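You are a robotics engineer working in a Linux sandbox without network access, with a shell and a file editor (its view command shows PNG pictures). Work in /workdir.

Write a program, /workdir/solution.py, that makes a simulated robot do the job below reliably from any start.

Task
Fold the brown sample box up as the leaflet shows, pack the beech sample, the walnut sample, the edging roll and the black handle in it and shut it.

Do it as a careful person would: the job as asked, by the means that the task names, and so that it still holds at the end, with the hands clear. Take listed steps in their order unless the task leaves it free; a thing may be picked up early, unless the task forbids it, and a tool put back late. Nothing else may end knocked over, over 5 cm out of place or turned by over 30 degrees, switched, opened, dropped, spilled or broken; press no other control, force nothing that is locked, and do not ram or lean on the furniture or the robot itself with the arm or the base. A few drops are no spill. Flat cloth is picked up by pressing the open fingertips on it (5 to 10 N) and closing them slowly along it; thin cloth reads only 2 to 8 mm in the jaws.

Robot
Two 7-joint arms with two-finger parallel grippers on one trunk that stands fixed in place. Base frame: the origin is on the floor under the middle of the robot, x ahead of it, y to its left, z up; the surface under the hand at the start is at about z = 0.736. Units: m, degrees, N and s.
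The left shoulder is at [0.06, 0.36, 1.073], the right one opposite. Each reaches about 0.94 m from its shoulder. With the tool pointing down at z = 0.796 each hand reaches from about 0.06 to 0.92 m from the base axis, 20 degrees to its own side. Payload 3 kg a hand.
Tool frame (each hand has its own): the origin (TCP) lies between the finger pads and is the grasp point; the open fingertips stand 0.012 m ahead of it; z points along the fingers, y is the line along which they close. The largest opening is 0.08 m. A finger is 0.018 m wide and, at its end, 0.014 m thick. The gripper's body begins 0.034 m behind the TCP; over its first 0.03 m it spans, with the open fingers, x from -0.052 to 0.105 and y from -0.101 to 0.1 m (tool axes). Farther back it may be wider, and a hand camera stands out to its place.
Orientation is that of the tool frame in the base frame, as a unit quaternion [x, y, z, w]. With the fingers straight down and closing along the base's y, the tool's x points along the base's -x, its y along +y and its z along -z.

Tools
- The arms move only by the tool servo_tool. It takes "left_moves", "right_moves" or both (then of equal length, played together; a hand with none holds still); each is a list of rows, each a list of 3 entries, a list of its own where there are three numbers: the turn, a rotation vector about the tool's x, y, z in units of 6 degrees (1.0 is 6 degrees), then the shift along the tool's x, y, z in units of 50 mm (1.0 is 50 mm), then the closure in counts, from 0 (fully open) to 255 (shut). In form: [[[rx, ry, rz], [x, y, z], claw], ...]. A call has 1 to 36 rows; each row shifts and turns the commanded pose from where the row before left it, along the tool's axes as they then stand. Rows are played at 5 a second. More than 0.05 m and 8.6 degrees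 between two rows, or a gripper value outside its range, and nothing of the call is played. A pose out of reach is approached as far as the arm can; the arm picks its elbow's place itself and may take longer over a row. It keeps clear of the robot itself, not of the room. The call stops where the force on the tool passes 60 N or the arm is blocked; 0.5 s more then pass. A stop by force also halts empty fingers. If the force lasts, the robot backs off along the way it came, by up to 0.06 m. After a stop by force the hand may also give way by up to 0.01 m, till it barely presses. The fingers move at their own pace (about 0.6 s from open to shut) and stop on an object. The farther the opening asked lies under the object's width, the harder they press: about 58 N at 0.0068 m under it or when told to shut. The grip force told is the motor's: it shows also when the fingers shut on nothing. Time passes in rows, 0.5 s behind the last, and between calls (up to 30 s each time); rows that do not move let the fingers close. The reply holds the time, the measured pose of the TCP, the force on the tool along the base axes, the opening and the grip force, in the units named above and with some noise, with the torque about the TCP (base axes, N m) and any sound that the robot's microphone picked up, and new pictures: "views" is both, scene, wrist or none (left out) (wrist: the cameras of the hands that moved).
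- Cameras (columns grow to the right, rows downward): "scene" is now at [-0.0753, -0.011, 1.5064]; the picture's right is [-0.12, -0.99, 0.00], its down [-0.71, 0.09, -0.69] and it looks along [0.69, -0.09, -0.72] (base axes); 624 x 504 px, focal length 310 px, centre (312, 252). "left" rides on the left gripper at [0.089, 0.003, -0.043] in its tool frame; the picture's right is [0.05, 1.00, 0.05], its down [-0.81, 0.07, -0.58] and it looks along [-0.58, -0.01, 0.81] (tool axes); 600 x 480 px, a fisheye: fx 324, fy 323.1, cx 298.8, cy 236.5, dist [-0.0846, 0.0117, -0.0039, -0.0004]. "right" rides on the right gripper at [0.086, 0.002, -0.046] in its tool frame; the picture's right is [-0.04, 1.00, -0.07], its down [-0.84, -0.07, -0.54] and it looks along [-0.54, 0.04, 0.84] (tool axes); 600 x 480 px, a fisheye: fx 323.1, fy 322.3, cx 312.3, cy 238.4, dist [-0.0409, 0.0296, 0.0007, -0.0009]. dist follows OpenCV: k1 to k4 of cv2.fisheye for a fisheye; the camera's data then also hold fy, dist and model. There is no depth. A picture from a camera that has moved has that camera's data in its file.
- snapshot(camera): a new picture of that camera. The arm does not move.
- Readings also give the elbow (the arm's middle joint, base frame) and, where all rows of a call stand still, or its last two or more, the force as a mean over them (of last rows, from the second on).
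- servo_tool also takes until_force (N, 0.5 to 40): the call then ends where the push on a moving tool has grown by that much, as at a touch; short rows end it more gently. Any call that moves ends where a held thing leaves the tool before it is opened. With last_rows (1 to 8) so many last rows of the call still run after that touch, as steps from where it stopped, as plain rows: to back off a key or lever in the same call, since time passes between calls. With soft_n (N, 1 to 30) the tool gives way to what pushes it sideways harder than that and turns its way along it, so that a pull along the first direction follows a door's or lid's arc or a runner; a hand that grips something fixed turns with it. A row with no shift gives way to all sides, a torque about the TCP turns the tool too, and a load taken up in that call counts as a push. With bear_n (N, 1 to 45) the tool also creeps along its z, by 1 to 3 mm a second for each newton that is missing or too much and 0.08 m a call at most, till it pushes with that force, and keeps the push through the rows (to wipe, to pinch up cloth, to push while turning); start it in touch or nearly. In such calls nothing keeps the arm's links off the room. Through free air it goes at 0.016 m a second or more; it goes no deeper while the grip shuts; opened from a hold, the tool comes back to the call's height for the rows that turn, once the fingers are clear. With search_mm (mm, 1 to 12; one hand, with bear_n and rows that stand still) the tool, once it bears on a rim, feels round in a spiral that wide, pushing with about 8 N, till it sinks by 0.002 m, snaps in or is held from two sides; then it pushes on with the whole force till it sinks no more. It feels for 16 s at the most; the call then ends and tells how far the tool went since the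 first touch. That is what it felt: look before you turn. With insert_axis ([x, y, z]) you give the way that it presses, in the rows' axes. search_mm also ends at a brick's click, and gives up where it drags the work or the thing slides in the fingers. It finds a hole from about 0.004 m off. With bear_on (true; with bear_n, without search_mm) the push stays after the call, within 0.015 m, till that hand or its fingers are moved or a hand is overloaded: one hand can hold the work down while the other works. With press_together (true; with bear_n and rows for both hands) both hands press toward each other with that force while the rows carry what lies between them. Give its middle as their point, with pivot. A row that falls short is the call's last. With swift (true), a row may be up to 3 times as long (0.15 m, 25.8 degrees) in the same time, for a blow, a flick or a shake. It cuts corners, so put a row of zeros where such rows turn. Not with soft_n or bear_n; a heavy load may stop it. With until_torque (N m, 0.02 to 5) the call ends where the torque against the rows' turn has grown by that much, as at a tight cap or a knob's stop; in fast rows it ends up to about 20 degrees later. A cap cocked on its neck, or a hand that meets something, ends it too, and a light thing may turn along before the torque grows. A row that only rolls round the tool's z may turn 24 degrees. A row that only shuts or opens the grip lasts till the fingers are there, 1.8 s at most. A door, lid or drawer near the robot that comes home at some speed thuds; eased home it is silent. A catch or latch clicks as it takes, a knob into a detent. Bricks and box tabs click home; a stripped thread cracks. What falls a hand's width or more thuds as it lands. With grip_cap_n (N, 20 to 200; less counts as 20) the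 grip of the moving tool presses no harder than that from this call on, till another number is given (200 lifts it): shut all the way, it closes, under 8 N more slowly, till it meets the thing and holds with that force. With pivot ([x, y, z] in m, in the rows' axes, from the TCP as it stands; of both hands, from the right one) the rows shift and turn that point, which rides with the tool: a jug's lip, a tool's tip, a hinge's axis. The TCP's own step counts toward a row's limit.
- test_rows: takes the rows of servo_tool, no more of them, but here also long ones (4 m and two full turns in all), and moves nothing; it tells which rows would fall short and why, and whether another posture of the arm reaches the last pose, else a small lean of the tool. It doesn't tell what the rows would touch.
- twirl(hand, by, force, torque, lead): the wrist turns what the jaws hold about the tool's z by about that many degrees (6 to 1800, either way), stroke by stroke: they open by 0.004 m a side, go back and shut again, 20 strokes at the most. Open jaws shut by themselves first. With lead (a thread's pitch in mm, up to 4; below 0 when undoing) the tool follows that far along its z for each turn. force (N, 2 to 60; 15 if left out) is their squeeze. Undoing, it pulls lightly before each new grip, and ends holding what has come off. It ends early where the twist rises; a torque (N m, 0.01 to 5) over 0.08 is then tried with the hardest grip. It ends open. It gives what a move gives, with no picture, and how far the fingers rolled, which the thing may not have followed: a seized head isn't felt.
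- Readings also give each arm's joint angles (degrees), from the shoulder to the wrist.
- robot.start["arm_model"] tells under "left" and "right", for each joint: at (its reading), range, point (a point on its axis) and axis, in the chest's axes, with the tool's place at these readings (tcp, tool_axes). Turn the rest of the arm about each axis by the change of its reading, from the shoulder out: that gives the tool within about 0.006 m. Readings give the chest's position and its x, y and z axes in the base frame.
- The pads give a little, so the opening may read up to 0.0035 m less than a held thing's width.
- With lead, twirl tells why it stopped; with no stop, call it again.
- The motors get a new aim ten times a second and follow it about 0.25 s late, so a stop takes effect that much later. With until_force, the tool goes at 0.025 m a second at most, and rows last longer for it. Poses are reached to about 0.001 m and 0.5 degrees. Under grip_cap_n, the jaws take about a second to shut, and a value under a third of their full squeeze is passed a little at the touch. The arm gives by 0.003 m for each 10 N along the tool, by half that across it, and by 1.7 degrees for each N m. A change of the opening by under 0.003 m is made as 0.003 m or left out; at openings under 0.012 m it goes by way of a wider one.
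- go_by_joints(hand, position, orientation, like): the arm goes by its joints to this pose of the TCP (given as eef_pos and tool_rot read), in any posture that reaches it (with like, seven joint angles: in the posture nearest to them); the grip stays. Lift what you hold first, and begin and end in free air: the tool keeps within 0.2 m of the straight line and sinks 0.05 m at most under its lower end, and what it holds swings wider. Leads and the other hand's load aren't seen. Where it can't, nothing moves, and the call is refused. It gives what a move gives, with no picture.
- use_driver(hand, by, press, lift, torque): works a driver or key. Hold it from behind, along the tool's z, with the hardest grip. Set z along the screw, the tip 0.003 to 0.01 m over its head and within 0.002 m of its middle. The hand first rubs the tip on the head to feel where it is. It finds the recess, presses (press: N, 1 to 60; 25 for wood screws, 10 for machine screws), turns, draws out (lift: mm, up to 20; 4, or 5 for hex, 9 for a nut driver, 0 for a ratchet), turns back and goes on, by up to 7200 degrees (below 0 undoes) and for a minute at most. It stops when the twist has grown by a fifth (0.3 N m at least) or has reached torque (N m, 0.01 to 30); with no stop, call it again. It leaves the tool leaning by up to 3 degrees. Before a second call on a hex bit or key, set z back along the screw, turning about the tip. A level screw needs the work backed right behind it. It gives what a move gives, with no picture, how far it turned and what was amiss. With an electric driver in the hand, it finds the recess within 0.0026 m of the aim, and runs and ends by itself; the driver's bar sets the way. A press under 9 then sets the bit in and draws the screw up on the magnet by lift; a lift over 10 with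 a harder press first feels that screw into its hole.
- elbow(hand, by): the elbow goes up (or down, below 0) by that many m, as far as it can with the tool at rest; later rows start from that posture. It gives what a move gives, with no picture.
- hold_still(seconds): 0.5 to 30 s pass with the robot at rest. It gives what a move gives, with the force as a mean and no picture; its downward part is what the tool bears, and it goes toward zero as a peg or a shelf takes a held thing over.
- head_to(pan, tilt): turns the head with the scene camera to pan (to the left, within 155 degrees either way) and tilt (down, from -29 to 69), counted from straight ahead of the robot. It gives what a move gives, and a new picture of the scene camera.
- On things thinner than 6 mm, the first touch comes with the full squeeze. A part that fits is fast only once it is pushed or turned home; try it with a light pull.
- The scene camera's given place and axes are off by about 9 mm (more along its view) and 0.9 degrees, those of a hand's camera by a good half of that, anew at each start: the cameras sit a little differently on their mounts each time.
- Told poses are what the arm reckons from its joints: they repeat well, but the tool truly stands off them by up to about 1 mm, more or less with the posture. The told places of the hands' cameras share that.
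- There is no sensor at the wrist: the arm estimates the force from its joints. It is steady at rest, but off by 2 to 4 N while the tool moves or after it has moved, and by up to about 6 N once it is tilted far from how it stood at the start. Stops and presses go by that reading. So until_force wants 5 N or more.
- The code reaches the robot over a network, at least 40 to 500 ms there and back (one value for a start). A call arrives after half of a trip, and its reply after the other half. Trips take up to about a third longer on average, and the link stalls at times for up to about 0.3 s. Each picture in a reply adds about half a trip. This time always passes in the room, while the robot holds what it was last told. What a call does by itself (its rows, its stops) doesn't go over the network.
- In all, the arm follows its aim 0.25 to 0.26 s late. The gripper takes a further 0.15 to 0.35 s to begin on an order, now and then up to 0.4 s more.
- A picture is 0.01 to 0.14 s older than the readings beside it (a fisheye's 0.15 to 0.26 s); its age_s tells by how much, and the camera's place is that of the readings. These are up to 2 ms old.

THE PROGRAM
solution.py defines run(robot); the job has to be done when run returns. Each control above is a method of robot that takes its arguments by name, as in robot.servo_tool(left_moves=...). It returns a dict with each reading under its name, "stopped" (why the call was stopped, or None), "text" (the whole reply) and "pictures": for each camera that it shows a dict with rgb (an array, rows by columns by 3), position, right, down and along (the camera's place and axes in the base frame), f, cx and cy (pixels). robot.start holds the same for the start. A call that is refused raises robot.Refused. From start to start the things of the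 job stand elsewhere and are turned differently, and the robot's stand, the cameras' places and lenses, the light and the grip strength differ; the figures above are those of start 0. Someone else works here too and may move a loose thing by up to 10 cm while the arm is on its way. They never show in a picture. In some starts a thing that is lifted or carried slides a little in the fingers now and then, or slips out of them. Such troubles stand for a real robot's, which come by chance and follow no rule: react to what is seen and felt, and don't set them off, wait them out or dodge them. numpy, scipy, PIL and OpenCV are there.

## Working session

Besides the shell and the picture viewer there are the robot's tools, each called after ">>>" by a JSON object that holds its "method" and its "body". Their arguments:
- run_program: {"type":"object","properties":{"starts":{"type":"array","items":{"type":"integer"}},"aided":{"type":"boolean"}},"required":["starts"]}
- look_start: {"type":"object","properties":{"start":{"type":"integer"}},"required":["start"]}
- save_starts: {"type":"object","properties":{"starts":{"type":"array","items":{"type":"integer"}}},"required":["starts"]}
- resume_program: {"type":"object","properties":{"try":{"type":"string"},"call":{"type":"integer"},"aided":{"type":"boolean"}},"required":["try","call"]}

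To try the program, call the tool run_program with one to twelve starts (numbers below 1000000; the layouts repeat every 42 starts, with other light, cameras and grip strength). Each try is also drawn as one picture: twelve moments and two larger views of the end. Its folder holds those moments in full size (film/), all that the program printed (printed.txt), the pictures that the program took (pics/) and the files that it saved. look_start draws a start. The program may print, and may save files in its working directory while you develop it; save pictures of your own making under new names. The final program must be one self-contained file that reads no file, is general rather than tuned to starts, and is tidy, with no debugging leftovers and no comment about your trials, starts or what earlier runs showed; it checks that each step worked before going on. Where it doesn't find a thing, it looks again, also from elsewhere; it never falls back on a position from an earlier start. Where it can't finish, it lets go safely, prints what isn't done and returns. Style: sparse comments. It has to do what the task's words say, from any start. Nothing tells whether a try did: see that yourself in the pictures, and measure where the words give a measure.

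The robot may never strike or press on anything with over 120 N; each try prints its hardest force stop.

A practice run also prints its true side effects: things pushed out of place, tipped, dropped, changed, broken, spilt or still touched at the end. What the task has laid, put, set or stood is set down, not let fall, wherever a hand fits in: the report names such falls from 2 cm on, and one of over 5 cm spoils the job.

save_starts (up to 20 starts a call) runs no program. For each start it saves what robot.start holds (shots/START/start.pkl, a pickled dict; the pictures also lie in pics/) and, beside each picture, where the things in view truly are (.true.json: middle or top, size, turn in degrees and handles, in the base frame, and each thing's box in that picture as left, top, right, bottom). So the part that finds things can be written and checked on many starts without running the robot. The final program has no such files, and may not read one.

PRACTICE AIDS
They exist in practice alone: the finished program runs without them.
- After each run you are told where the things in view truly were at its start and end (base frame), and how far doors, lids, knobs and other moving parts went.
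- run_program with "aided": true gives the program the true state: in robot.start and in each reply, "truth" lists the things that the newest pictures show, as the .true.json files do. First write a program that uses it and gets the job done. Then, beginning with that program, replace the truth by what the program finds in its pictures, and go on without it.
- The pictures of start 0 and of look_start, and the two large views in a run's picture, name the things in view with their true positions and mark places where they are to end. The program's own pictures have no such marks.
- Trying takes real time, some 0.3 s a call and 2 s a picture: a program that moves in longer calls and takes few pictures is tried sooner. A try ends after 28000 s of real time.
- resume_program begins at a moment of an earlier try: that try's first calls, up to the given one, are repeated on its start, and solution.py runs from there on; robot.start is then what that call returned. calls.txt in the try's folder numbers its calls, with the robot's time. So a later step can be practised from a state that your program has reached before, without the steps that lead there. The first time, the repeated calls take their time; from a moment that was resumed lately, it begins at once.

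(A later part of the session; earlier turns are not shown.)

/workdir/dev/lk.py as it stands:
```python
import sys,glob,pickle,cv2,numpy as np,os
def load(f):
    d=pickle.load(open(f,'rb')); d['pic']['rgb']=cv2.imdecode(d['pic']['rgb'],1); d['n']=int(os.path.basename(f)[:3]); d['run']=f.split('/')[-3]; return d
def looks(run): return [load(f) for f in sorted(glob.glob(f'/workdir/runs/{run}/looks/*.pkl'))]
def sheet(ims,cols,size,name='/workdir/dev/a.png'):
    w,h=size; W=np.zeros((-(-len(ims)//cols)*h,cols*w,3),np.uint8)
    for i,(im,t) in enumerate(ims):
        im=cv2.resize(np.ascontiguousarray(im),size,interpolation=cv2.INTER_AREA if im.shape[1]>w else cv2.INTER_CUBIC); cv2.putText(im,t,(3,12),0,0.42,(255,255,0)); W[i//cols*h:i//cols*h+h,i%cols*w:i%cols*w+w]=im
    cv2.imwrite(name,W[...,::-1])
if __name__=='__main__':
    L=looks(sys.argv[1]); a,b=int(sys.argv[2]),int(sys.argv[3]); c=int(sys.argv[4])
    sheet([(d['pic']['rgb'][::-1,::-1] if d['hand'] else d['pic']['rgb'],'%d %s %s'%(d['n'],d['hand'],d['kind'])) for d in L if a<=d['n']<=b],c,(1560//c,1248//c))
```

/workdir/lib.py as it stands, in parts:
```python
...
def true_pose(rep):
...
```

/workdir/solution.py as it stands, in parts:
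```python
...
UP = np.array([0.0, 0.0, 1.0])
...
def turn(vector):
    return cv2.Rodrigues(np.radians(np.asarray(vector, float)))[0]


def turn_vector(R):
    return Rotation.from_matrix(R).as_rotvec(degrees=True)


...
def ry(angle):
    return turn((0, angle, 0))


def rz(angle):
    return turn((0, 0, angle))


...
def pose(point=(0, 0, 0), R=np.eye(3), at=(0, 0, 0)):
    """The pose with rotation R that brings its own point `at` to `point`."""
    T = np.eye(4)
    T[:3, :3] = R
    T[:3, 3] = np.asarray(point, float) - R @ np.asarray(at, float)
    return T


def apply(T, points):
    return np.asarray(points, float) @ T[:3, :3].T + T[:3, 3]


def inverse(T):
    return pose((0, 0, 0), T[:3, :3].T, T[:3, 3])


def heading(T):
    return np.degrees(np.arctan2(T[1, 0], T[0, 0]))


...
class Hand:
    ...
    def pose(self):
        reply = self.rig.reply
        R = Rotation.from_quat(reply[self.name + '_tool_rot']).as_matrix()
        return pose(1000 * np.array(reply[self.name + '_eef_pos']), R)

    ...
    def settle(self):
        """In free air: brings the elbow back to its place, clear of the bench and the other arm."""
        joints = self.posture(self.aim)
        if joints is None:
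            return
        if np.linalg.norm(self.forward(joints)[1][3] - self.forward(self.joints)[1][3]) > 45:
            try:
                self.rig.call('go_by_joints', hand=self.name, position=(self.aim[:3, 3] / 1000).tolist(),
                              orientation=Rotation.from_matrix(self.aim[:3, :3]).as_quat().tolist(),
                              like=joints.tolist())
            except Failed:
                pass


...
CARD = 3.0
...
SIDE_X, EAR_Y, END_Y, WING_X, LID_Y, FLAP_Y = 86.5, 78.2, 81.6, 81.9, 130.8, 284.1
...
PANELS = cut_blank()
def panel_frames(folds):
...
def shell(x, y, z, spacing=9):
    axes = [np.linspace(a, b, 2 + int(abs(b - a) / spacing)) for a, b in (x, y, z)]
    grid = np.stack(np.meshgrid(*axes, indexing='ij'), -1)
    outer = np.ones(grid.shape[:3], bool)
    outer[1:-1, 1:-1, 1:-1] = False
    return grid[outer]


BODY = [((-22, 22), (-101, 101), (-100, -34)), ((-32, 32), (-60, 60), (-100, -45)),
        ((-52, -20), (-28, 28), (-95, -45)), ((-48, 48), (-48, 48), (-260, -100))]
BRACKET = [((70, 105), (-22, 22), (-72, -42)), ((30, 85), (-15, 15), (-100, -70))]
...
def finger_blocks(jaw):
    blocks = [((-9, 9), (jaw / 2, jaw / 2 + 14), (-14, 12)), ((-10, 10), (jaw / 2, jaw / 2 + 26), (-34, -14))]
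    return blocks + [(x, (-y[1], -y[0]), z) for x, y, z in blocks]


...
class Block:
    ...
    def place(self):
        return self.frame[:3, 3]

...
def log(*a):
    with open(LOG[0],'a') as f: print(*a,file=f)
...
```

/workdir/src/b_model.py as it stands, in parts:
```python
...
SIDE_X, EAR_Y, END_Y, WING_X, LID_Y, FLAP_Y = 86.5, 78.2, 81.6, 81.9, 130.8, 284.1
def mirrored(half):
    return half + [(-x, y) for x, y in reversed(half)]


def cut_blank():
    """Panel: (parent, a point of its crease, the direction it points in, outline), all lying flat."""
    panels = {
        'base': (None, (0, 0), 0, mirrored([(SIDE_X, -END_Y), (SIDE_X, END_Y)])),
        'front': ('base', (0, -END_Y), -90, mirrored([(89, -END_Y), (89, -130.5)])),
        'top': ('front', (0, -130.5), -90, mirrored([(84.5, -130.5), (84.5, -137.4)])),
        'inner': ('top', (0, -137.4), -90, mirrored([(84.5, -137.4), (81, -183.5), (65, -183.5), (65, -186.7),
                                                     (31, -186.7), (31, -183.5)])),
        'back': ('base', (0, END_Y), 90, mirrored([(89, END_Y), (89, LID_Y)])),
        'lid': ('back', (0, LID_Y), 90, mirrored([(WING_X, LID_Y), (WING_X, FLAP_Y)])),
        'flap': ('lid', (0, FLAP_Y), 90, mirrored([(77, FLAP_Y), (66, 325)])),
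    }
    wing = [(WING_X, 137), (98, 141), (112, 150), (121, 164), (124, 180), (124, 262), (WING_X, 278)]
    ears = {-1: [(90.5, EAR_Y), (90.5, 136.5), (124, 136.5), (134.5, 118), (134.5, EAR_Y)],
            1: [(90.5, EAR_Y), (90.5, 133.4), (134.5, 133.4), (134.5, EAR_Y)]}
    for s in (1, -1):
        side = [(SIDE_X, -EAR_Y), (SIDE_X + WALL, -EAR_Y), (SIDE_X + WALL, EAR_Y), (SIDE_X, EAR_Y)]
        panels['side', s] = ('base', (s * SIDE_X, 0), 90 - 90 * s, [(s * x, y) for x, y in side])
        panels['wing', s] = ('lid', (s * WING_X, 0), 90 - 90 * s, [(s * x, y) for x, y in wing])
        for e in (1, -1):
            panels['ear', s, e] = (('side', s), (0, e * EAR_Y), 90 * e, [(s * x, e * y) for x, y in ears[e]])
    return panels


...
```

View /workdir/dev/a.png

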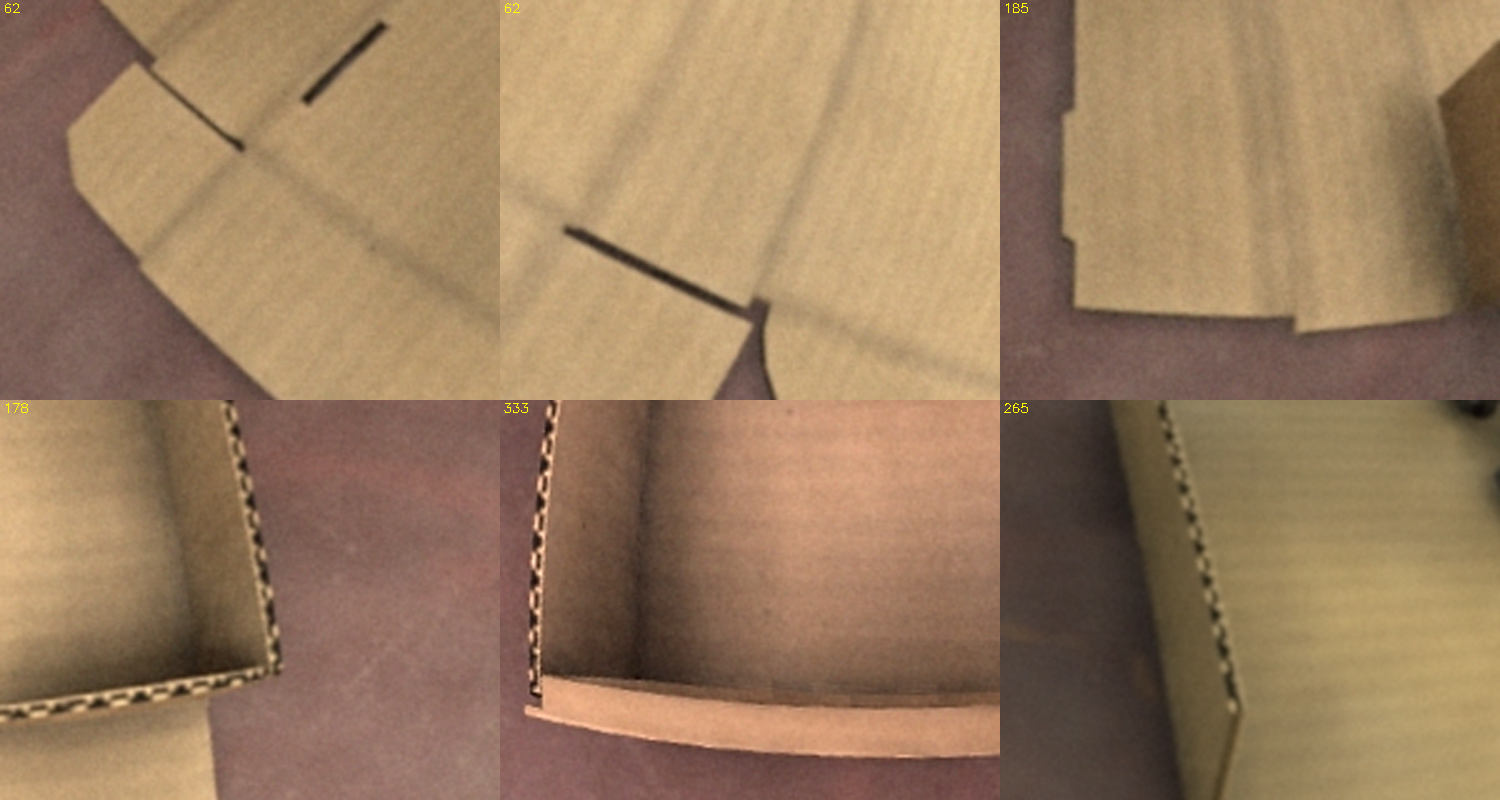

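```bash
cd /workdir; cat > src/c_vision.py <<'E'


class View:
    """One picture with its camera. `mount` corrects the camera's told place."""

    def __init__(self, picture, mount=np.eye(4), hidden=()):
        self.lens = picture
        axes = np.column_stack([picture[key] for key in ('right', 'down', 'along')])
        self.told = pose(1000 * np.array(picture['position']), Rotation.from_matrix(axes).as_matrix())
        self.mount = mount
        rgb = picture['rgb'].astype(np.float32)
        self.colour = np.log(rgb + 12)
        self.clear = cv2.erode((cv2.blur(rgb.max(2), (3, 3)) > 5).astype(np.uint8), np.ones((9, 9)), borderValue=0)
        for points in hidden:
            ahead = points[apply(inverse(self.frame), points)[:, 2] > 5]
            if len(ahead) > 2:
                cv2.fillConvexPoly(self.clear, cv2.convexHull(self.project(ahead).astype(np.int32)), 0)
        self.maps = {}

    @property
    def frame(self):
        return self.told @ self.mount

    def project(self, points):
        lens, local = self.lens, apply(inverse(self.frame), points)
        if lens.get('model') == 'fisheye':
            radius = np.hypot(local[..., 0], local[..., 1]) + 1e-9
            angle = np.minimum(np.arctan2(radius, local[..., 2]), 1.4)
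            scale = angle * np.polyval([*lens['dist'][::-1], 1], angle * angle) / radius
        else:
            scale = 1 / np.maximum(local[..., 2], 1)
        return local[..., :2] * scale[..., None] * (lens['f'], lens.get('fy', lens['f'])) + (lens['cx'], lens['cy'])

    def edges(self, points, tangents):
        """Pixels of edge points, and unit vectors toward the face that lies on the tangents' left."""
        pixels = self.project(points)
        along = self.project(points + tangents) - pixels
        return pixels, along[..., ::-1] * (1, -1) / (np.linalg.norm(along, axis=-1, keepdims=True) + 1e-9)

    def response(self, pixels, inward, fluted, blur):
        """How well the picture shows a light face's edge there, or the dotted cut of corrugated card."""
        if blur not in self.maps:
            grey = self.colour @ np.float32([0.45, 0.5, 0.05])
            dy, dx = np.gradient(smooth(grey, 0.9))
            xx, xy, yy = (smooth(product, 1.8) for product in (dx * dx, dx * dy, dy * dy))
            dots = np.sqrt(np.maximum(xx + yy - np.hypot(xx - yy, 2 * xy), 0) / 2)
            dots = (smooth(dots, blur) - smooth(dots, 6 + 2 * blur)) * np.hypot(blur, 3)
            dy, dx = np.gradient(smooth(grey, blur) * np.hypot(blur, 1))
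            self.maps[blur] = np.dstack([dx, dy, dots, self.clear]).astype(np.float32)
        found = sample(self.maps[blur], pixels)
        step = found[..., 0] * inward[..., 0] + found[..., 1] * inward[..., 1]
        across = np.abs(found[..., 0] * inward[..., 1] - found[..., 1] * inward[..., 0])
        return np.maximum(np.where(fluted, found[..., 2], step - across / 2), 0) * found[..., 3] / 0.07


def smooth(image, sigma):
    return cv2.GaussianBlur(image, (0, 0), sigma)


def sample(image, pixels):
    flat = np.clip(pixels, -9, 9999).astype(np.float32).reshape(-1, 2)
    grid = np.pad(flat, ((0, -len(flat) % 1024), (0, 0))).reshape(-1, 1024, 2)
    found = cv2.remap(image, grid, None, cv2.INTER_LINEAR)
    return found.reshape(-1, *image.shape[2:])[:len(flat)].reshape(*pixels.shape[:-1], *image.shape[2:])


def trace(line, height, spacing, fluted=False):
    """Edge marks along a polyline: rows of point, tangent and whether the edge is fluted."""
    marks = []
    for a, b in zip(np.array(line[:-1], float), np.array(line[1:], float)):
        length = np.linalg.norm(b - a)
        count = int(length / spacing + 0.3)
        marks += [(*(a + (b - a) * (k + 0.5) / count), height, *(b - a) / length, 0, fluted) for k in range(count)]
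    return np.array(marks, float).reshape(-1, 7)


def moved(T, marks):
    return np.c_[apply(T, marks[:, :3]), marks[:, 3:6] @ T[:3, :3].T, marks[:, 6]]


def ring(x0, x1, y0, y1):
    return [(x0, y0), (x1, y0), (x1, y1), (x0, y1), (x0, y0)]


def cut_edges(name):
    """A panel's free edges, anticlockwise."""
    outline = PANELS[name][3]
    if name in ('front', 'back'):
        return [outline[:2], outline[2:]]
    if name == 'inner':
        return [outline[::-1]]
    if name == 'flap':
        return [outline]
    if name == 'base':
        return [ring(29.5, 66, -75.5, -71)[::-1], ring(-66, -29.5, -75.5, -71)[::-1]]
    if name[0] == 'side':
        return [outline[1:3][::name[1]]]
    if name[0] == 'ear':
        return [outline[1:][::-name[1] * name[2]]]
    return [outline[::name[1]]] if name[0] == 'wing' else []


def box_marks(folds, eye, names=PANELS, spacing=6):
    """The edges that the box shows to a camera at `eye`, in the box's frame."""
    frames, marks = panel_frames(folds), [np.zeros((0, 7))]
    for name in names:
        T = frames[name]
        inside_seen = apply(inverse(T), eye)[2] > CARD
        if T[2, 2] > 0.3 and inside_seen:
            marks += [moved(T, trace(line, CARD, spacing)) for line in cut_edges(name)]
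        elif isinstance(name, tuple):
            cut = moved(T, trace(cut_edges(name)[0], CARD / 2, spacing, True))
            outward, sight = np.cross(cut[:, 3:6], T[:3, 2]), eye - cut[:, :3]
            facing = np.sum(outward * sight, 1) > 0.5 * np.linalg.norm(sight, axis=1)
            marks.append(cut[facing & (np.abs(cut[:, 3:6] @ T[:3, 1]) > 0.8)])
        elif name == 'top' and T[2, 2] < -0.7:
            marks.append(moved(T, trace(ring(-84, 84, -138.6, -129.3)[::-1], 0, spacing)))
        elif name == 'front' and apply(inverse(T), eye)[2] < -60:
            marks.append(moved(T, trace([(-89, -128), (-89, -80.5), (89, -80.5), (89, -128)], 0, spacing)))
        elif name == 'lid' and T[2, 2] < -0.95:
            marks.append(moved(T, trace(ring(-83.4, 83.4, LID_Y - 1.5, FLAP_Y + 1.5)[::-1], 0, spacing)))
    marks = np.concatenate(marks)
    for name, (_, _, _, outline) in PANELS.items():
        ends, start = apply(inverse(frames[name]), marks[:, :3]), apply(inverse(frames[name]), eye)
        behind = (ends[:, 2] - CARD / 2) * np.sign(start[2]) < -2
        hits = start + (ends - start) * (CARD / 2 - start[2]) / (ends[:, 2:] - start[2] + 1e-9)
        within = (hits[:, :2] > np.min(outline, 0) - 3) & (hits[:, :2] < np.max(outline, 0) + 3)
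        marks = marks[~(behind & within.all(1))]
    return marks


def agreement(view, marks, blur=1.5):
    """Per mark in sight, from 0 to 1: how well the picture shows it."""
    if not len(marks):
        return np.zeros(0)
    pixels, inward = view.edges(marks[:, :3], marks[:, 3:6])
    return np.tanh(view.response(pixels, inward, marks[:, 6] > 0, blur))[sample(view.clear, pixels) > 0]


def shifted(T, x, y, yaw):
    return pose(T[:3, 3] + (x, y, 0), rz(yaw) @ T[:3, :3])


def sweep(view, marks, T, reach, step, yaws, blur, count=1):
    """Tries the marks at a grid of places round T and gives the best few."""
    offsets = np.arange(-reach, reach + step / 2, step)
    grid = np.stack(np.meshgrid(offsets, offsets, [0], indexing='ij'), -1)
    scores = []
    for yaw in yaws:
        placed = moved(shifted(T, 0, 0, yaw), marks)
        pixels, inward = view.edges(grid + placed[:, :3], placed[:, 3:6])
        scores.append(np.tanh(view.response(pixels, inward, placed[:, 6] > 0, blur)).mean(-1))
    scores = np.array(scores)
    peaks = np.argwhere(scores == maximum_filter(scores, 3))
    peaks = sorted(peaks, key=lambda peak: -scores[tuple(peak)])[:count]
    return [shifted(T, offsets[i], offsets[j], yaws[k]) for k, i, j in peaks]


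def snap_to_edges(view, marks, reach):
    """Looks for each mark's edge within `reach` pixels; gives the function that measures the misfit."""
    pixels, inward = view.edges(marks[:, :3], marks[:, 3:6])
    offsets = np.arange(-reach, reach + 0.1, 0.25)
    probes = pixels[:, None] + offsets[:, None] * inward[:, None]
    along = (inward[:, ::-1] * (1, -1))[:, None]
    profiles = np.mean([view.response(probes + k * along, inward[:, None], marks[:, 6:] > 0, 1.0)
                        for k in (-3, 0, 3)], axis=0)
    best = profiles.argmax(1)
    weights = np.tanh(profiles.max(1)) ** 2 * (best > 0) * (best < len(offsets) - 1) * sample(view.clear, pixels)
    targets = probes[np.arange(len(best)), best]
    return lambda points: weights * np.sum((view.project(points) - targets) * inward, axis=1)


def fit(views, marks, T, reaches=(6, 3)):
    for reach in reaches:
        misfits = [snap_to_edges(view, moved(T, marks), reach) for view in views]

        def residuals(change):
            points = apply(shifted(T, *change), marks[:, :3])
            return np.concatenate([misfit(points) for misfit in misfits] + [0.1 * change])

        T = shifted(T, *least_squares(residuals, np.zeros(3), loss='cauchy', f_scale=reach / 3).x)
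    return T


def locate(view, marks, T, reach, step, yaws, blur):
    """The best fit of the marks near T, and its score."""
    if len(marks) < 10:
        return T, 0.0
    results = []
    for guess in sweep(view, marks[::1 + len(marks) // 100], T, reach, step, yaws, blur, 4):
        swing = (yaws[1] - yaws[0]) * np.linspace(-0.7, 0.7, 5)
        guess = fit([view], marks, sweep(view, marks, guess, step, step / 3, swing, max(1.5, blur / 2))[0], (4, 2))
        results.append((guess, agreement(view, moved(guess, marks))))
    T, seen = max(results, key=lambda result: result[1].sum())
    return T, seen.sum() / max(len(seen), 25)


def calibrate(views, blank):
    """Fits each hand camera's mount and the flat blank's place. `views` holds a list of views per hand."""
    marks = box_marks(dict.fromkeys(PANELS, 0.0), 1000 * UP)
    misfits = []
    for view in sum(views.values(), []):
        rough = locate(view, marks, blank, 20, 5, (-2, 0, 2), 4.0)[0]
        misfits.append(snap_to_edges(view, moved(rough, marks), 10))

    def residuals(x):
        for own, mount in zip(views.values(), x[3:].reshape(-1, 6)):
            for view in own:
                view.mount = pose(mount[:3], turn(mount[3:] / 8))
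        points = apply(shifted(blank, *x[:3]), marks[:, :3])
        return np.concatenate([misfit(points) for misfit in misfits] + [0.1 * x[3:]])

    x = np.zeros(3 + 6 * len(views))
    for reach in (6, 3, 2):
        x = least_squares(residuals, x, loss='soft_l1', f_scale=reach / 4).x
        residuals(x)
        placed = moved(shifted(blank, *x[:3]), marks)
        misfits = [snap_to_edges(view, placed, reach) for view in sum(views.values(), [])]
    return shifted(blank, *x[:3]), min(agreement(view, placed).mean() for view in sum(views.values(), []))


STAND_FACE = pose(R=ry(27) @ np.array([[0, 0, -1], [-1, 0, 0], [0, 1, 0]]))
STAND_MARKS = moved(STAND_FACE, trace(ring(-210, 210, 0, 297), 0, 12))
E
cat > dev/v1.py <<'E'
import sys,time; sys.path.insert(0,'/workdir/dev'); sys.path.insert(0,'/workdir')
from lk import *
from solution import *
FLAT=dict.fromkeys(PANELS,0.0)
def hidden(d):
    out=[]
    for h,(T,g) in d['poses'].items():
        for b in finger_blocks(g)+(BODY+BRACKET)*(h!=d['hand']): out.append(apply(T,shell(*(np.array(b)+(-4,4)),spacing=30)))
    return out
def view(d,mount=np.eye(4)): return View(d['pic'],mount,hidden(d))
def tbox(d):
    x=true_pose(d)
    return None if x is None else pose((1000*x[0],1000*x[1],0),rz(x[2]))
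def err(T,d):
    t=tbox(d)
    if t is None: return np.full(3,np.nan)
    e=inverse(t)@T; return np.array([*e[:2,3],heading(e)])
def draw(v,marks,k=1):
    im=cv2.resize(v.lens['rgb'],None,fx=k,fy=k,interpolation=cv2.INTER_CUBIC); im=np.clip(im*(110/np.mean(im)),0,255).astype(np.uint8)
    im[cv2.resize(v.clear,None,fx=k,fy=k)==0]//=2
    for p,m in zip(v.project(marks[:,:3]),marks): cv2.circle(im,tuple(np.round(((p+.5)*k-.5)*4).astype(int).tolist()),5,(0,255,255) if m[6] else (0,255,0),-1,cv2.LINE_AA,2)
    return im[::-1,::-1] if 'dist' in v.lens else im
def calib(L,verbose=True):
    z=[d for d in L if d['kind']=='survey'][0]['box'][2,3]; t0=time.time()
    sc=view(L[0]); fm=box_marks(FLAT,1000*UP)
    B,s=locate(sc,fm,pose((600,120,736)),300,15,np.arange(0,360,6),3.0)
    S,ss=locate(sc,STAND_MARKS,pose((850,150,736)),300,12,np.arange(-12,13,4),2.0)
    V={h:[view(d) for d in L if d['hand']==h and d['kind'] in ('blank','survey')] for h in ('left','right')}
    B0=B.copy(); B[2,3]=z; t1=time.time(); B,c=calibrate(V,B)
    if verbose: print(L[0]['run'],'scene',err(B0,L[0]),'%.2f'%s,'stand',S[:2,3],'%.1f %.2f'%(heading(S),ss),'cal',err(B,L[1]),'%.2f'%c,'t %.1f %.1f'%(t1-t0,time.time()-t1),*[np.r_[V[h][0].mount[:3,3],turn_vector(V[h][0].mount[:3,:3])] for h in V])
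    return B,V,sc,S
if __name__=='__main__':
    acc=0;w=0; X,Y=np.meshgrid(np.arange(-145,145,.36),np.arange(-195,335,.36),indexing='ij')
    for r in ('052_start0','052_start3','052_start5','052_start11'):
        L=looks(r); B,V,sc,S=calib(L)
        for v in V['left']+V['right']:
            P=apply(B,np.dstack([X,Y,X*0+3])); px=v.project(P); k=sample(v.clear,px)/np.linalg.norm(P-v.frame[:3,3],axis=2)**4
            acc=acc+sample(v.colour[...,1]-np.median(sample(v.colour[...,1],px)[k>0]),px)*k; w=w+k
    im=cv2.cvtColor(np.clip(np.exp(acc/w)*170,0,255).astype(np.uint8),cv2.COLOR_GRAY2BGR); np.save('/tmp/mosaic.npy',acc/w)
    for m in box_marks(FLAT,1000*UP,spacing=3): cv2.circle(im,(int(round((m[1]+195)/.36)),int(round((m[0]+145)/.36))),1,(0,0,255),-1)
    cv2.imwrite('/workdir/dev/a.png',im)
E
dev/build; python3 dev/v1.py
```

```text
052_start0 scene [ 4.8 13.4  1.1] 0.76 stand [840.  119.3] -6.5 0.96 cal [ 0.4 -1.2  0.9] 0.77 t 1.3 0.7 [ 2.   2.5  1.7 -0.2  0.5 -0.8] [ 0.7  4.  -7.1 -0.5  0.8 -0.6]
052_start3 scene [25.2 17.9 -0.7] 0.59 stand [885.7  81.1] 4.2 0.68 cal [-0.3 -0.1 -0.1] 0.81 t 1.3 0.9 [-2.   7.1  4.  -0.7 -0.1  0.2] [4.7 0.7 7.1 0.4 0.6 0.3]
052_start5 scene [  4.4 -10.2  -0.6] 0.79 stand [901. 186.] -7.4 0.87 cal [-0.5  0.3 -0.1] 0.70 t 1.4 0.6 [ 4.9  6.5 -5.4 -0.1 -0.5  0.5] [-0.9  2.9  3.1  0.3  0.1 -0.1]
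052_start11 scene [-5.   2.6 -0.7] 0.81 stand [861.5 214.9] 3.4 0.78 cal [-0.6 -0.4  0.5] 0.81 t 1.3 0.6 [-0.2 -2.7  7.9 -0.5 -0.2 -0.3] [-1.2 -1.1  4.1  0.3 -0.1 -0.8]
```

View /workdir/dev/a.png

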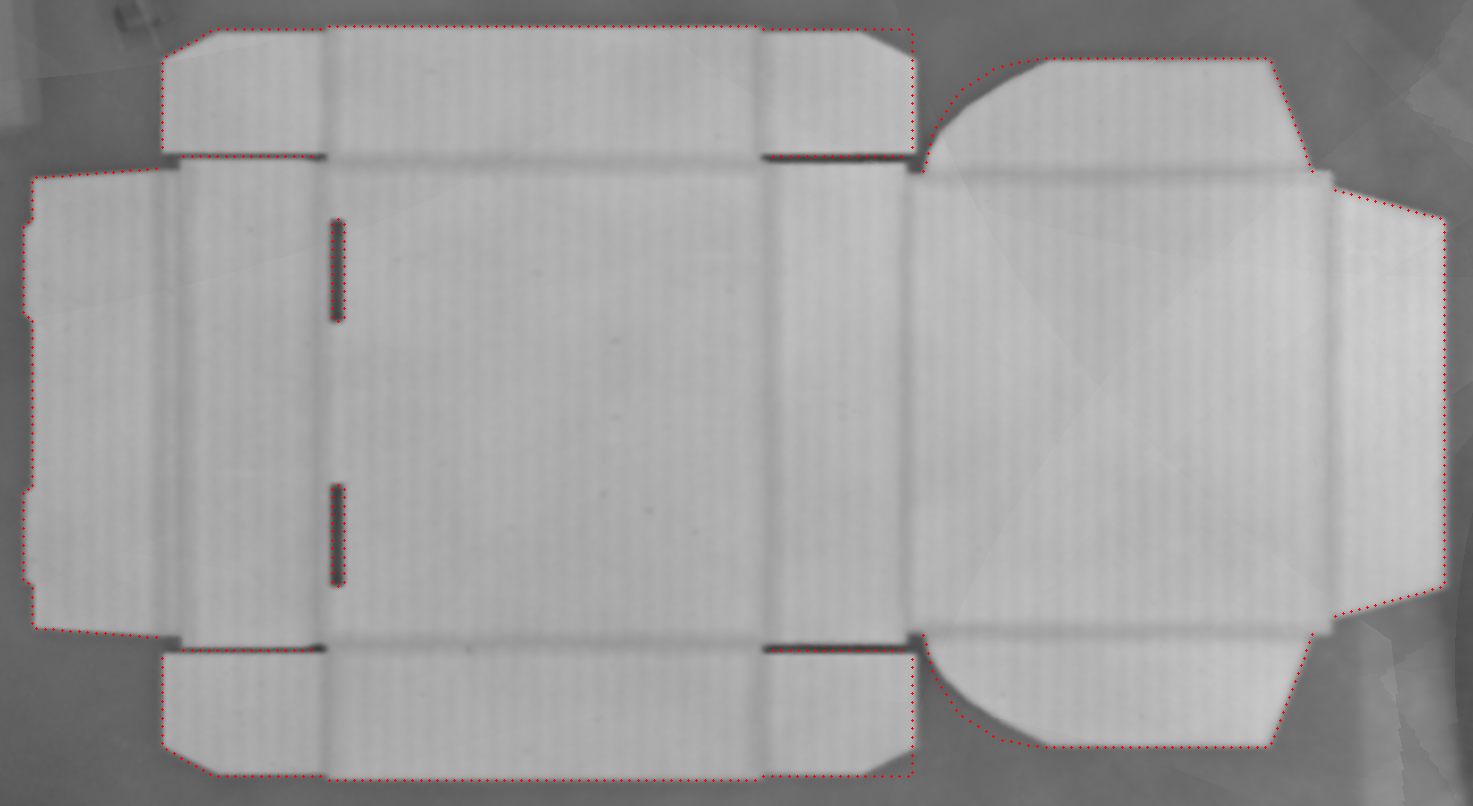

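```bash
cd /workdir; python3 - <<'E'
import numpy as np
M=np.load('/tmp/mosaic.npy'); from scipy.ndimage import map_coordinates as mc
def edge(p,d,r=5):
    out=[]
    for s in (1,-1):
        t=np.arange(-r,r,.1); X=s*(p[0]+d[0]*t);Y=p[1]+d[1]*t; v=mc(np.nan_to_num(M),[(X+145)/.36,(Y+195)/.36],order=1); g=np.maximum(-np.gradient(np.exp(v/2)),0)**3; out.append((g*t).sum()/g.sum())
    return np.round(np.array(p)+np.array(d)*np.mean(out),1).tolist()
print('wing',[edge((x,y),(0,-1)) for x,y in ((85,138),(90,139),(95,142),(100,146),(105,152))],[edge((x,y),(1,0)) for x,y in ((110,158),(114,165),(118,172),(121,178),(123,190),(123,255))],[edge((x,y),(0,1)) for x,y in ((118,264),(90,275))])
print('ear',[edge((x,y),(1,0)) for x,y in ((134,100),(132,120),(126,130),(134,-100),(131,-123),(126,-133),(135,0))],edge((110,134),(0,1),3),edge((110,-136),(0,-1)))
print('flap',edge((76,290),(1,0)),edge((67,320),(1,0)),edge((30,325),(0,1)),'inner',edge((84,-142),(1,0)),edge((81,-178),(1,0)),edge((10,-183),(0,-1)),edge((48,-186),(0,-1)),edge((87,100),(1,0),3),edge((89,-100),(1,0),3),edge((48,-71),(0,-1),3),edge((48,-75),(0,1),3))
E
```

```text
wing [[85.0, 137.7], [90.0, 138.9], [95.0, 141.8], [100.0, 145.6], [105.0, 151.1]] [[109.9, 158.0], [114.2, 165.0], [118.1, 172.0], [121.2, 178.0], [123.4, 190.0], [123.7, 255.0]] [[118.0, 263.9], [90.0, 275.1]]
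ear [[133.9, 100.0], [131.3, 120.0], [126.2, 130.0], [133.7, -100.0], [130.4, -123.0], [125.6, -133.0], [135.6, 0.0]] [110.0, 134.6] [110.0, -136.7]
flap [76.4, 290.0] [67.9, 320.0] [30.0, 325.5] inner [83.4, -142.0] [81.2, -178.0] [10.0, -183.5] [48.0, -186.5] [86.8, 100.0] [87.9, -100.0] [48.0, -71.7] [48.0, -76.1]
```

```bash
cd /workdir; grep -n "wing = \|ears = \|'back': \|'front': \|'flap': \|'inner': " src/b_model.py; ls src dev
```

```text
16:        'front': ('base', (0, -END_Y), -90, mirrored([(89, -END_Y), (89, -130.5)])),
18:        'inner': ('top', (0, -137.4), -90, mirrored([(84.5, -137.4), (81, -183.5), (65, -183.5), (65, -186.7),
20:        'back': ('base', (0, END_Y), 90, mirrored([(89, END_Y), (89, LID_Y)])),
22:        'flap': ('lid', (0, FLAP_Y), 90, mirrored([(77, FLAP_Y), (66, 325)])),
24:    wing = [(WING_X, 137), (98, 141), (112, 150), (121, 164), (124, 180), (124, 262), (WING_X, 278)]
25:    ears = {-1: [(90.5, EAR_Y), (90.5, 136.5), (124, 136.5), (134.5, 118), (134.5, EAR_Y)],
dev:
a.png
b.png
build
c.png
ck
dry.py
kin.py
lay.py
lib_v1.py
lk.py
m.png
m.py
opt.py
p
sides1.py
slots.py
steps_v1.py
t_drag.py
tr.py
v1.py

src:
a_robot.py
b_model.py
c_vision.py
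d_job.py
z_dev.py
```

```bash
cd /workdir; python3 - <<'E'
s=open('src/b_model.py').read()
s=s.replace("mirrored([(89, -END_Y), (89, -130.5)])","mirrored([(88.3, -END_Y), (88.3, -130.5)])")
s=s.replace("mirrored([(84.5, -137.4), (81, -183.5)","mirrored([(83.8, -137.4), (81, -183.5)")
s=s.replace("mirrored([(89, END_Y), (89, LID_Y)])","mirrored([(87, END_Y), (87, LID_Y)])")
s=s.replace("mirrored([(77, FLAP_Y), (66, 325)])","mirrored([(78, FLAP_Y), (66.4, 325.5)])")
i=s.index("    wing = ["); j=s.index("    for s in (1, -1):")
s=s[:i]+"""    wing = [(WING_X, 137), (90, 138.9), (100, 145.6), (110, 158), (123.6, 182), (123.6, 261.7), (WING_X, 278.3)]
    ears = {e: [(90.5, EAR_Y), (90.5, end), (123.8, end), (133.8, end - 20), (133.8, EAR_Y)]
            for e, end in ((-1, 136.7), (1, 134.6))}
"""+s[j:]
open('src/b_model.py','w').write(s)
s=open('src/c_vision.py').read()
s=s.replace("ring(29.5, 66, -75.5, -71)[::-1], ring(-66, -29.5, -75.5, -71)[::-1]","ring(29.5, 66, -76.1, -71.7)[::-1], ring(-66, -29.5, -76.1, -71.7)[::-1]")
s=s.replace("[(-89, -128), (-89, -80.5), (89, -80.5), (89, -128)]","[(-88.3, -128), (-88.3, -80.5), (88.3, -80.5), (88.3, -128)]")
open('src/c_vision.py','w').write(s)
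E
cat > dev/v2.py <<'E'
from v1 import *
ims=[]
for r in sys.argv[1:]:
    L=looks(r); B,V,sc,S=calib(L); M={h:V[h][0].mount for h in V}; out=[]
    for d in L:
        if d['kind']!='look' or 'finding' in d['stage']: continue
        v=view(d,M[d['hand']]); T=d['box']; t0=time.time()
        m=box_marks(d['folds'],apply(inverse(T),v.frame[:3,3]))
        T1,s=locate(v,m,T,18,6,(-3,0,3),4.0)
        out.append('%d%s %s %.2f'%(d['n'],d['hand'][0],' '.join('%.1f'%e for e in err(T1,d)),s)); ims.append((draw(v,moved(T1,m)),out[-1]))
    print(' | '.join(out))
pickle.dump(ims,open('/tmp/ims.pkl','wb'))
E
dev/build; python3 dev/v2.py 052_start0 052_start3
```

```text
052_start0 scene [ 4.5 13.   1. ] 0.81 stand [840.  119.3] -6.5 0.96 cal [ 0.4 -0.9  0.8] 0.86 t 1.5 0.9 [ 3.4  2.7  1.6 -0.2  0.3 -0.8] [ 0.8  4.  -6.8 -0.5  0.8 -0.5]
42l -0.7 -2.0 0.8 0.90 | 50l -0.2 -2.7 0.8 0.91 | 58l -0.3 -0.9 0.8 0.92 | 62l -1.0 -2.0 0.8 0.89 | 69r 0.1 -0.0 0.7 0.87 | 82r 0.8 -0.7 0.6 0.82 | 93r 1.3 -0.8 1.0 0.85 | 100l -1.2 -5.7 0.7 0.83 | 114l -3.7 -5.8 0.7 0.72 | 120l 0.6 -5.0 1.0 0.76 | 130r -1.6 -0.7 0.8 0.65 | 142l 0.2 -3.7 0.7 0.82 | 147r 0.3 0.4 0.6 0.83 | 157r -3.9 -2.4 -0.9 0.66 | 169l -1.0 -3.2 0.7 0.69 | 178r 0.0 -0.9 0.6 0.86 | 185l -3.4 -1.1 0.6 0.68 | 207l -6.4 -1.2 0.4 0.72 | 213r -0.0 0.6 0.7 0.88 | 222l 2.2 -1.7 1.1 0.83 | 228r 5.1 0.1 1.1 0.91 | 242r 3.7 -0.4 0.7 0.84 | 247r 2.5 -1.1 0.7 0.91 | 253l 2.5 -2.3 0.7 0.92 | 267l 3.8 -3.9 1.0 0.92 | 273r -0.3 1.0 0.8 0.80 | 281r 2.3 2.5 0.7 0.87 | 287l 5.7 -1.7 0.6 0.91 | 301l 5.0 0.5 0.8 0.77 | 306r -1.0 1.4 0.7 0.70 | 320r -2.4 1.0 0.7 0.63 | 334r -1.2 2.1 0.8 0.82 | 348r -0.7 1.2 0.6 0.83 | 362r -0.2 1.6 0.6 0.82 | 378r -0.6 0.6 0.7 0.83 | 392r -4.2 3.2 3.3 0.39 | 406r -1.7 0.6 1.3 0.69
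052_start3 scene [24.8 -3.8 -0.3] 0.54 stand [885.7  81.1] 4.2 0.68 cal [-0.3 -0.2 -0.1] 0.87 t 1.5 0.9 [-1.5  6.7  4.  -0.8 -0.2  0.2] [ 5.4 -0.5  7.4  0.2  0.5  0.3]
41l -0.1 -0.3 0.0 0.93 | 49l -0.1 -0.2 0.0 0.93 | 52l -0.5 -0.8 0.1 0.91 | 58r -1.5 0.2 -0.0 0.90 | 80r -0.8 -0.6 -0.1 0.84 | 90r 0.8 0.5 0.1 0.94 | 97l 0.4 -0.3 0.1 0.86 | 111l 1.5 0.0 -0.0 0.77 | 117l 1.8 -0.2 0.1 0.79 | 127r 0.4 -1.0 -0.1 0.67 | 139l 7.5 3.1 1.4 0.69 | 145r -0.7 0.7 -0.1 0.82 | 155r 0.7 0.7 0.0 0.72 | 167l 0.5 -0.2 0.1 0.65 | 176r 2.0 0.6 0.1 0.91 | 182l 0.6 -1.2 -0.2 0.73 | 204l -5.1 -0.2 -0.0 0.66 | 210r 1.9 1.5 -0.5 0.86 | 219l 1.2 -2.1 0.4 0.91 | 226r 0.9 -1.6 -0.1 0.99 | 240r 1.4 -0.4 -0.1 0.86 | 245r 1.5 -0.3 0.1 0.77 | 252l 1.4 -1.9 0.1 0.83 | 265l 1.4 -0.5 -0.1 0.74 | 271r 2.1 -0.2 0.0 0.88 | 279r 2.1 2.7 0.3 0.95 | 286l 0.2 -0.5 0.2 0.86 | 300l 0.2 1.5 -0.2 0.85 | 305r -1.0 0.9 0.0 0.76 | 319r -1.0 -1.6 -0.1 0.66 | 333r 0.6 1.6 0.3 0.79 | 349r 0.9 2.3 0.2 0.83 | 363r 0.9 1.6 0.2 0.75 | 377r 0.7 1.0 0.3 0.80 | 391r 1.0 1.1 0.1 0.58 | 405r -0.4 1.3 -0.2 0.45
```

```bash
cd /workdir; head -25 runs/052_start0/calls.txt | tr '\n' ';'; echo; head -25 runs/052_start3/calls.txt | tr '\n' ';'; echo; cat > /tmp/c.py <<'E'
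import sys; sys.path.insert(0,'/workdir/dev')
from v1 import *
for r in ('052_start0','052_start3'):
    L=looks(r); B,V,sc,S=calib(L); fm=box_marks(FLAT,1000*UP)
    for h in ('left','right'):
      for d in L:
        if d['hand']!=h or d['kind']=='item' or any(d['folds'].values()) and d['n']>70: continue
        t=tbox(d)
        if t is None: continue
        t[2,3]=B[2,3]; v=view(d,V[h][0].mount); P=moved(t,fm)
        for reach in (10,5,3,2):
            mis=snap_to_edges(v,P,reach)
            def res(x): v.mount=pose(x[:3],turn(x[3:])); return mis(P[:,:3])
            o=least_squares(res,np.r_[v.mount[:3,3],turn_vector(v.mount[:3,:3])],loss='soft_l1',f_scale=.5); res(o.x)
        print(h,d['n'],o.x[:3],np.round(o.x[3:],2).tolist(),'rms %.2f'%np.sqrt(np.mean(o.fun[o.fun!=0]**2)),d['pic']['age_s'],(inverse(d['poses'][h][0])@v.told)[:3,3],'%.2f'%heading(t),len(d['truth']))
E
python3 /tmp/c.py
```

```text
1 3.0 s servo_tool;2 5.0 s go_by_joints;3 6.7 s go_by_joints;4 7.9 s head_to;5 8.1 s snapshot;6 11.6 s servo_tool;7 11.7 s snapshot;8 16.6 s servo_tool;9 18.7 s go_by_joints;10 18.8 s snapshot;11 23.2 s servo_tool;12 24.7 s go_by_joints;13 24.8 s snapshot;14 26.3 s servo_tool;15 28.5 s servo_tool;16 29.8 s servo_tool;17 33.7 s servo_tool;18 36.9 s servo_tool;19 37.0 s snapshot;20 38.5 s servo_tool;21 38.6 s snapshot;22 42.8 s servo_tool;23 44.4 s go_by_joints;24 44.5 s snapshot;25 45.6 s hold_still;
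1 3.3 s servo_tool;2 5.1 s go_by_joints;3 6.8 s go_by_joints;4 8.0 s head_to;5 8.0 s snapshot;6 11.4 s servo_tool;7 11.4 s snapshot;8 16.3 s servo_tool;9 18.2 s go_by_joints;10 18.2 s snapshot;11 22.4 s servo_tool;12 22.5 s snapshot;13 23.9 s servo_tool;14 26.1 s servo_tool;15 27.2 s servo_tool;16 30.1 s servo_tool;17 33.2 s servo_tool;18 33.3 s snapshot;19 35.5 s servo_tool;20 35.5 s snapshot;21 38.9 s servo_tool;22 40.4 s go_by_joints;23 40.5 s snapshot;24 41.6 s hold_still;25 45.4 s servo_tool;
052_start0 scene [ 4.5 13.   1. ] 0.81 stand [840.  119.3] -6.5 0.96 cal [ 0.4 -0.9  0.8] 0.86 t 1.5 0.9 [ 3.4  2.7  1.6 -0.2  0.3 -0.8] [ 0.8  4.  -6.8 -0.5  0.8 -0.5]
left 7 [3.7 3.  1.2] [0.07, 0.15, -0.01] rms 0.40 0.197 [ 89.2   3.1 -43.8] 82.42 16
left 10 [ 2.7 -0.5  1.1] [-0.8, -0.05, -0.12] rms 0.50 0.204 [ 89.5   2.8 -43.5] 82.42 16
left 13 [4.8 2.8 0.4] [0.03, 0.13, -0.1] rms 0.48 0.22 [ 89.1   2.8 -43.5] 82.42 16
left 42 [4.5 2.8 1.1] [0.12, 0.1, -0.13] rms 0.44 0.209 [ 89.1   2.8 -43.8] 82.42 16
left 50 [5.3 1.8 0.1] [0.04, -0.09, -0.2] rms 0.45 0.2 [ 88.8   2.5 -43.2] 84.93 16
left 58 [4.6 2.6 0.2] [-0.08, -0.07, -0.06] rms 0.46 0.206 [ 89.2   2.3 -43.4] 85.42 16
left 62 [5.3 0.6 0.9] [-0.27, -0.37, -0.3] rms 0.40 0.197 [ 88.7   2.5 -43.4] 85.44 16
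right 19 [ 0.5  2.2 -6.6] [-0.36, 0.69, 0.35] rms 0.38 0.244 [ 86.2   3.1 -46.5] 82.40 16
right 21 [-0.6  2.2 -7.5] [-0.2, 0.23, 0.36] rms 0.42 0.23 [ 86.3   4.7 -46.8] 82.34 16
right 24 [ 3.3  2.  -7.1] [-0.67, 0.32, 0.18] rms 0.38 0.232 [ 85.8   3.3 -46.6] 82.34 16
right 69 [ 1.   1.9 -7.5] [-0.61, 0.44, 0.14] rms 0.38 0.245 [ 86.1   3.4 -46.6] 85.44 16
052_start3 scene [24.8 -3.8 -0.3] 0.54 stand [885.7  81.1] 4.2 0.68 cal [-0.3 -0.2 -0.1] 0.87 t 1.5 0.9 [-1.5  6.7  4.  -0.8 -0.2  0.2] [ 5.4 -0.5  7.4  0.2  0.5  0.3]
left 7 [-0.9  5.4  3.9] [-1.08, -0.21, 0.08] rms 0.46 0.216 [ 86.9  -2.9 -47.4] -13.66 16
left 10 [-0.5  6.7  3.7] [-0.7, -0.37, 0.05] rms 0.43 0.197 [ 86.3  -3.1 -47.2] -13.66 16
left 12 [-0.3  6.8  4.1] [-0.5, -0.3, 0.16] rms 0.57 0.204 [ 86.9  -3.2 -47.4] -13.69 16
left 41 [-1.1  5.6  4.2] [-1.03, -0.26, 0.22] rms 0.55 0.222 [ 86.5  -3.  -47.6] -13.84 16
left 49 [-1.2  5.8  4. ] [-0.97, -0.25, 0.25] rms 0.55 0.205 [ 86.4  -3.2 -47.4] -14.10 16
left 52 [-0.3  6.1  3.7] [-0.78, -0.52, 0.25] rms 0.40 0.22 [ 86.4  -3.5 -47.5] -14.10 16
right 18 [7.1 0.4 5.2] [0.26, -0.01, 0.27] rms 0.48 0.193 [ 83.    0.1 -43. ] -13.87 16
right 20 [ 8.8 -1.7  2.4] [-0.6, -0.63, -0.05] rms 0.43 0.187 [ 83.2   0.1 -43.3] -13.87 16
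right 23 [ 4.5 -0.7  6.8] [0.29, 0.62, 0.51] rms 0.41 0.182 [ 83.2   0.3 -43.3] -13.89 16
right 58 [5.5 1.4 6.7] [0.71, 0.06, 0.3] rms 0.41 0.197 [ 83.5   0.1 -43.3] -13.99 16
```

```bash
cd /workdir; sed -n '40,66p;379,408p' runs/052_start0/trace.txt | cut -c1-170; echo; sed -n '53,80p;378,406p' runs/052_start3/trace.txt | cut -c1-170
```

```text
40 run hold_ t74
41 travel servo t78 l:e 1.1 -0.2 1.0
42 record snaps t78
43 touch servo t81
44 touch servo t83 l:e 0.4 0.2 3.1 l:F 1 1 5
45 hold servo t84 l:e 0.4 0.2 10.2 l:F 5 6 21
46 hold servo t85 l:e -0.9 -1.4 10.7
47 slide_blank servo t88 box 71 3 1 y3 t0 l:e -9.1 -0.4 11.2 l:F -14 2 20
48 rise servo t89 box -25 -3 1 y3 t0 l:e -0.1 -0.4 0.9 l:F 0 1 0
49 travel servo t90
50 record snaps t90
51 touch servo t92 box 0 -0 1 y0 t0
52 touch servo t94 l:e -0.2 -0.7 3.0
53 hold servo t95 l:e -0.2 -0.7 10.0 l:F 5 6 21
54 hold servo t96 l:e -1.6 -2.5 10.2 l:F 1 -0 19
55 slide_blank servo t97 box 14 2 1 y0 t0 l:e -8.5 -0.6 10.4 l:F -13 0 19
56 rise servo t98 box -9 1 1 y0 t0 l:e 0.4 -0.3 1.9 l:F 0 -0 -1
57 travel servo t99
58 record snaps t99
59 run hold_ t101 box 0 0 1 y-0 t0
60 travel servo t103
61 settle go_by t105 l:e -0.1 0.1 -0.2
62 record snaps t105
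63 touch servo t106
64 touch servo t109 l:e -0.4 -0.2 3.0 l:F 1 3 8
65 hold servo t110 l:e -0.4 -0.2 13.7 l:F 2 11 33
66 hold servo t111 l:e -0.2 -3.3 13.5 l:F 2 3 31
379 run hold_ t701 box -0 -0 1 y0 t0
380 travel servo t702
381 pinch servo t704
382 pinch servo t705 r:g30.0
383 pinch servo t708 r:g2.8
384 shut servo t709 r:e -0.1 0.2 2.7 r:F -2 -4 9
385 shut servo t714 back=86 lid=5 l:e 0.3 1.1 0.4
386 shut servo t716 back=90 lid=27
387 shut servo t717 lid=35
388 shut hold_ t721
389 shut servo t722 r:F 1 -2 1
390 shut servo t724 r:e -0.5 0.4 0.3
391 shut servo t726 lid=62 box -1 -6 1 y0 t0
392 record snaps t726
393 shut servo t728 box -1 -0 1 y0 t0 r:g20.2
394 shut servo t732 ear++=89 back=84 lid=70 flap=96 r:e 0.7 -0.6 0.2
395 shut servo t733 back=88 flap=99
396 shut servo t734 lid=73
397 shut servo t735 lid=78 flap=94
398 shut servo t736 lid=80
399 shut servo t736 r:e -0.8 0.7 0.5
400 shut servo t738 back=90 lid=89 flap=91
401 shut hold_ t746
402 shut servo t746 back=87 lid=92 flap=87
403 rise servo t748
404 rest servo t751 l:e 0.2 -0.2 0.4
405 travel servo t753 r:e 0.6 -0.4 -0.6
406 record snaps t753
407 rest servo t756
408 run hold_ t758

53 touch servo t89 l:e -0.8 -0.0 -0.1
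54 touch servo t91 l:e -0.4 -0.5 2.7 l:F -2 -0 6
55 hold servo t92 box 2 0 1 y0 t0 l:e 1.5 -0.4 13.4 l:F -8 -0 31
56 hold servo t93 l:e 4.7 -0.3 14.0 l:F 1 -1 28
57 travel servo t97
58 record snaps t97
59 lever servo t99 box -0 0 1 y-0 t0 r:e 0.7 0.2 2.2
60 lever servo t101 r:e 0.8 0.2 3.4 r:F 2 -1 6
61 lever servo t102 r:e 1.2 0.2 2.1 r:F 2 1 0
62 lever servo t104 r:e -1.5 0.2 2.1 r:F -4 2 3
63 lever servo t104 r:e -3.4 0.1 2.1
64 lever servo t109 side-=7 r:e 0.2 0.2 2.1 r:F 0 0 -0
65 lever servo t110
66 lever servo t112
67 lever servo t114 r:e 0.7 0.5 3.6
68 lever servo t115
69 lever servo t116 r:e -1.1 0.0 2.8
70 lever servo t117 r:e -3.6 0.1 2.6 r:F -7 -1 1
71 lever servo t118 r:e -5.0 0.0 2.3
72 lever servo t119 side-=5
73 lever servo t124 side-=49 r:e -2.1 0.0 1.8
74 lever servo t125 side-=24 r:e 0.9 0.8 2.3 r:F 0 1 -0
75 fold_over servo t130 side-=141 ear--=-12 ear-+=-12 box -3 -0 1 y1 t0 r:e -2.9 1.3 6.4 r:F -7 -3 6
76 fold_over servo t131 side-=148 ear--=-30 ear-+=-30 r:e -3.0 1.6 9.3 r:F -10 -5 13
77 fold_over hold_ t138 side-=153 ear--=-54 ear-+=-54 r:e -1.5 1.5 6.6 r:F -6 -0 7
78 fold_over servo t141 side-=90 ear--=-28 ear-+=-28 r:e -0.4 -0.2 2.8 r:F -0 -1 -1
79 fold_over servo t143
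80 record snaps t143
378 run hold_ t689 box 0 -0 -1 y0 t0
379 travel servo t690
380 pinch servo t692 r:e 0.2 1.3 1.5
381 pinch servo t694 r:g30.0
382 pinch servo t695 r:g2.3
383 shut servo t696 r:e 1.4 0.9 3.8 r:F 0 -0 10
384 shut servo t702 back=86 lid=5 box 2 -2 0 y-1 t0
385 shut servo t703 back=90 lid=28
386 shut servo t704 lid=34 l:e 1.7 0.5 1.0 r:F 0 -0 6
387 shut hold_ t708 wing-=92
388 shut servo t710 box 2 -4 -1 y-1 t0 r:e 1.4 -0.8 4.0 r:F -0 -0 -1
389 shut servo t712 lid=32 box 1 -8 -1 y-1 t0 r:e 0.1 -0.4 1.0
390 shut servo t714 lid=59 box 0 -14 -1 y-1 t0
391 record snaps t714
392 shut servo t715 box -0 -0 -1 y-0 t0 r:g19.8
393 shut servo t719 lid=57 flap=79 l:e 2.0 1.8 2.9 l:F -1 2 7
394 shut servo t721 flap=98 box 2 -15 -1 y-1 t0 l:e 3.3 2.3 6.0 l:F -0 7 14 r:e 1.2 -1.8 -1.2 r:F 1 -6 -5
395 shut servo t722 lid=61 flap=110 l:e 2.9 0.6 5.1 l:F 1 2 7 r:e 0.3 -0.0 -0.5
396 shut servo t722 lid=63 l:e 2.7 1.2 7.0 l:F -2 4 16 r:e -0.0 -0.0 -1.8
397 shut servo t723 lid=67 flap=121 box 2 -17 -1 y-1 t0 l:e 2.8 -0.5 6.2
398 shut servo t724 lid=74 flap=64 box 1 -14 -1 y-0 t0 l:e 1.1 0.2 0.4 l:F 0 -1 2 r:e 0.6 0.8 1.0 r:F 2 -2 -1
399 shut servo t725 lid=85 flap=44 l:e 1.8 -0.2 2.8
400 shut hold_ t733
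401 shut servo t734 back=86 lid=76 flap=55 l:e 0.5 0.5 -0.1
402 rise servo t735 flap=59
403 rest servo t737 lid=74 flap=63
404 travel servo t739
405 record snaps t739
406 rest servo t743 lid=48 box -0 -0 -1 y0 t0
```

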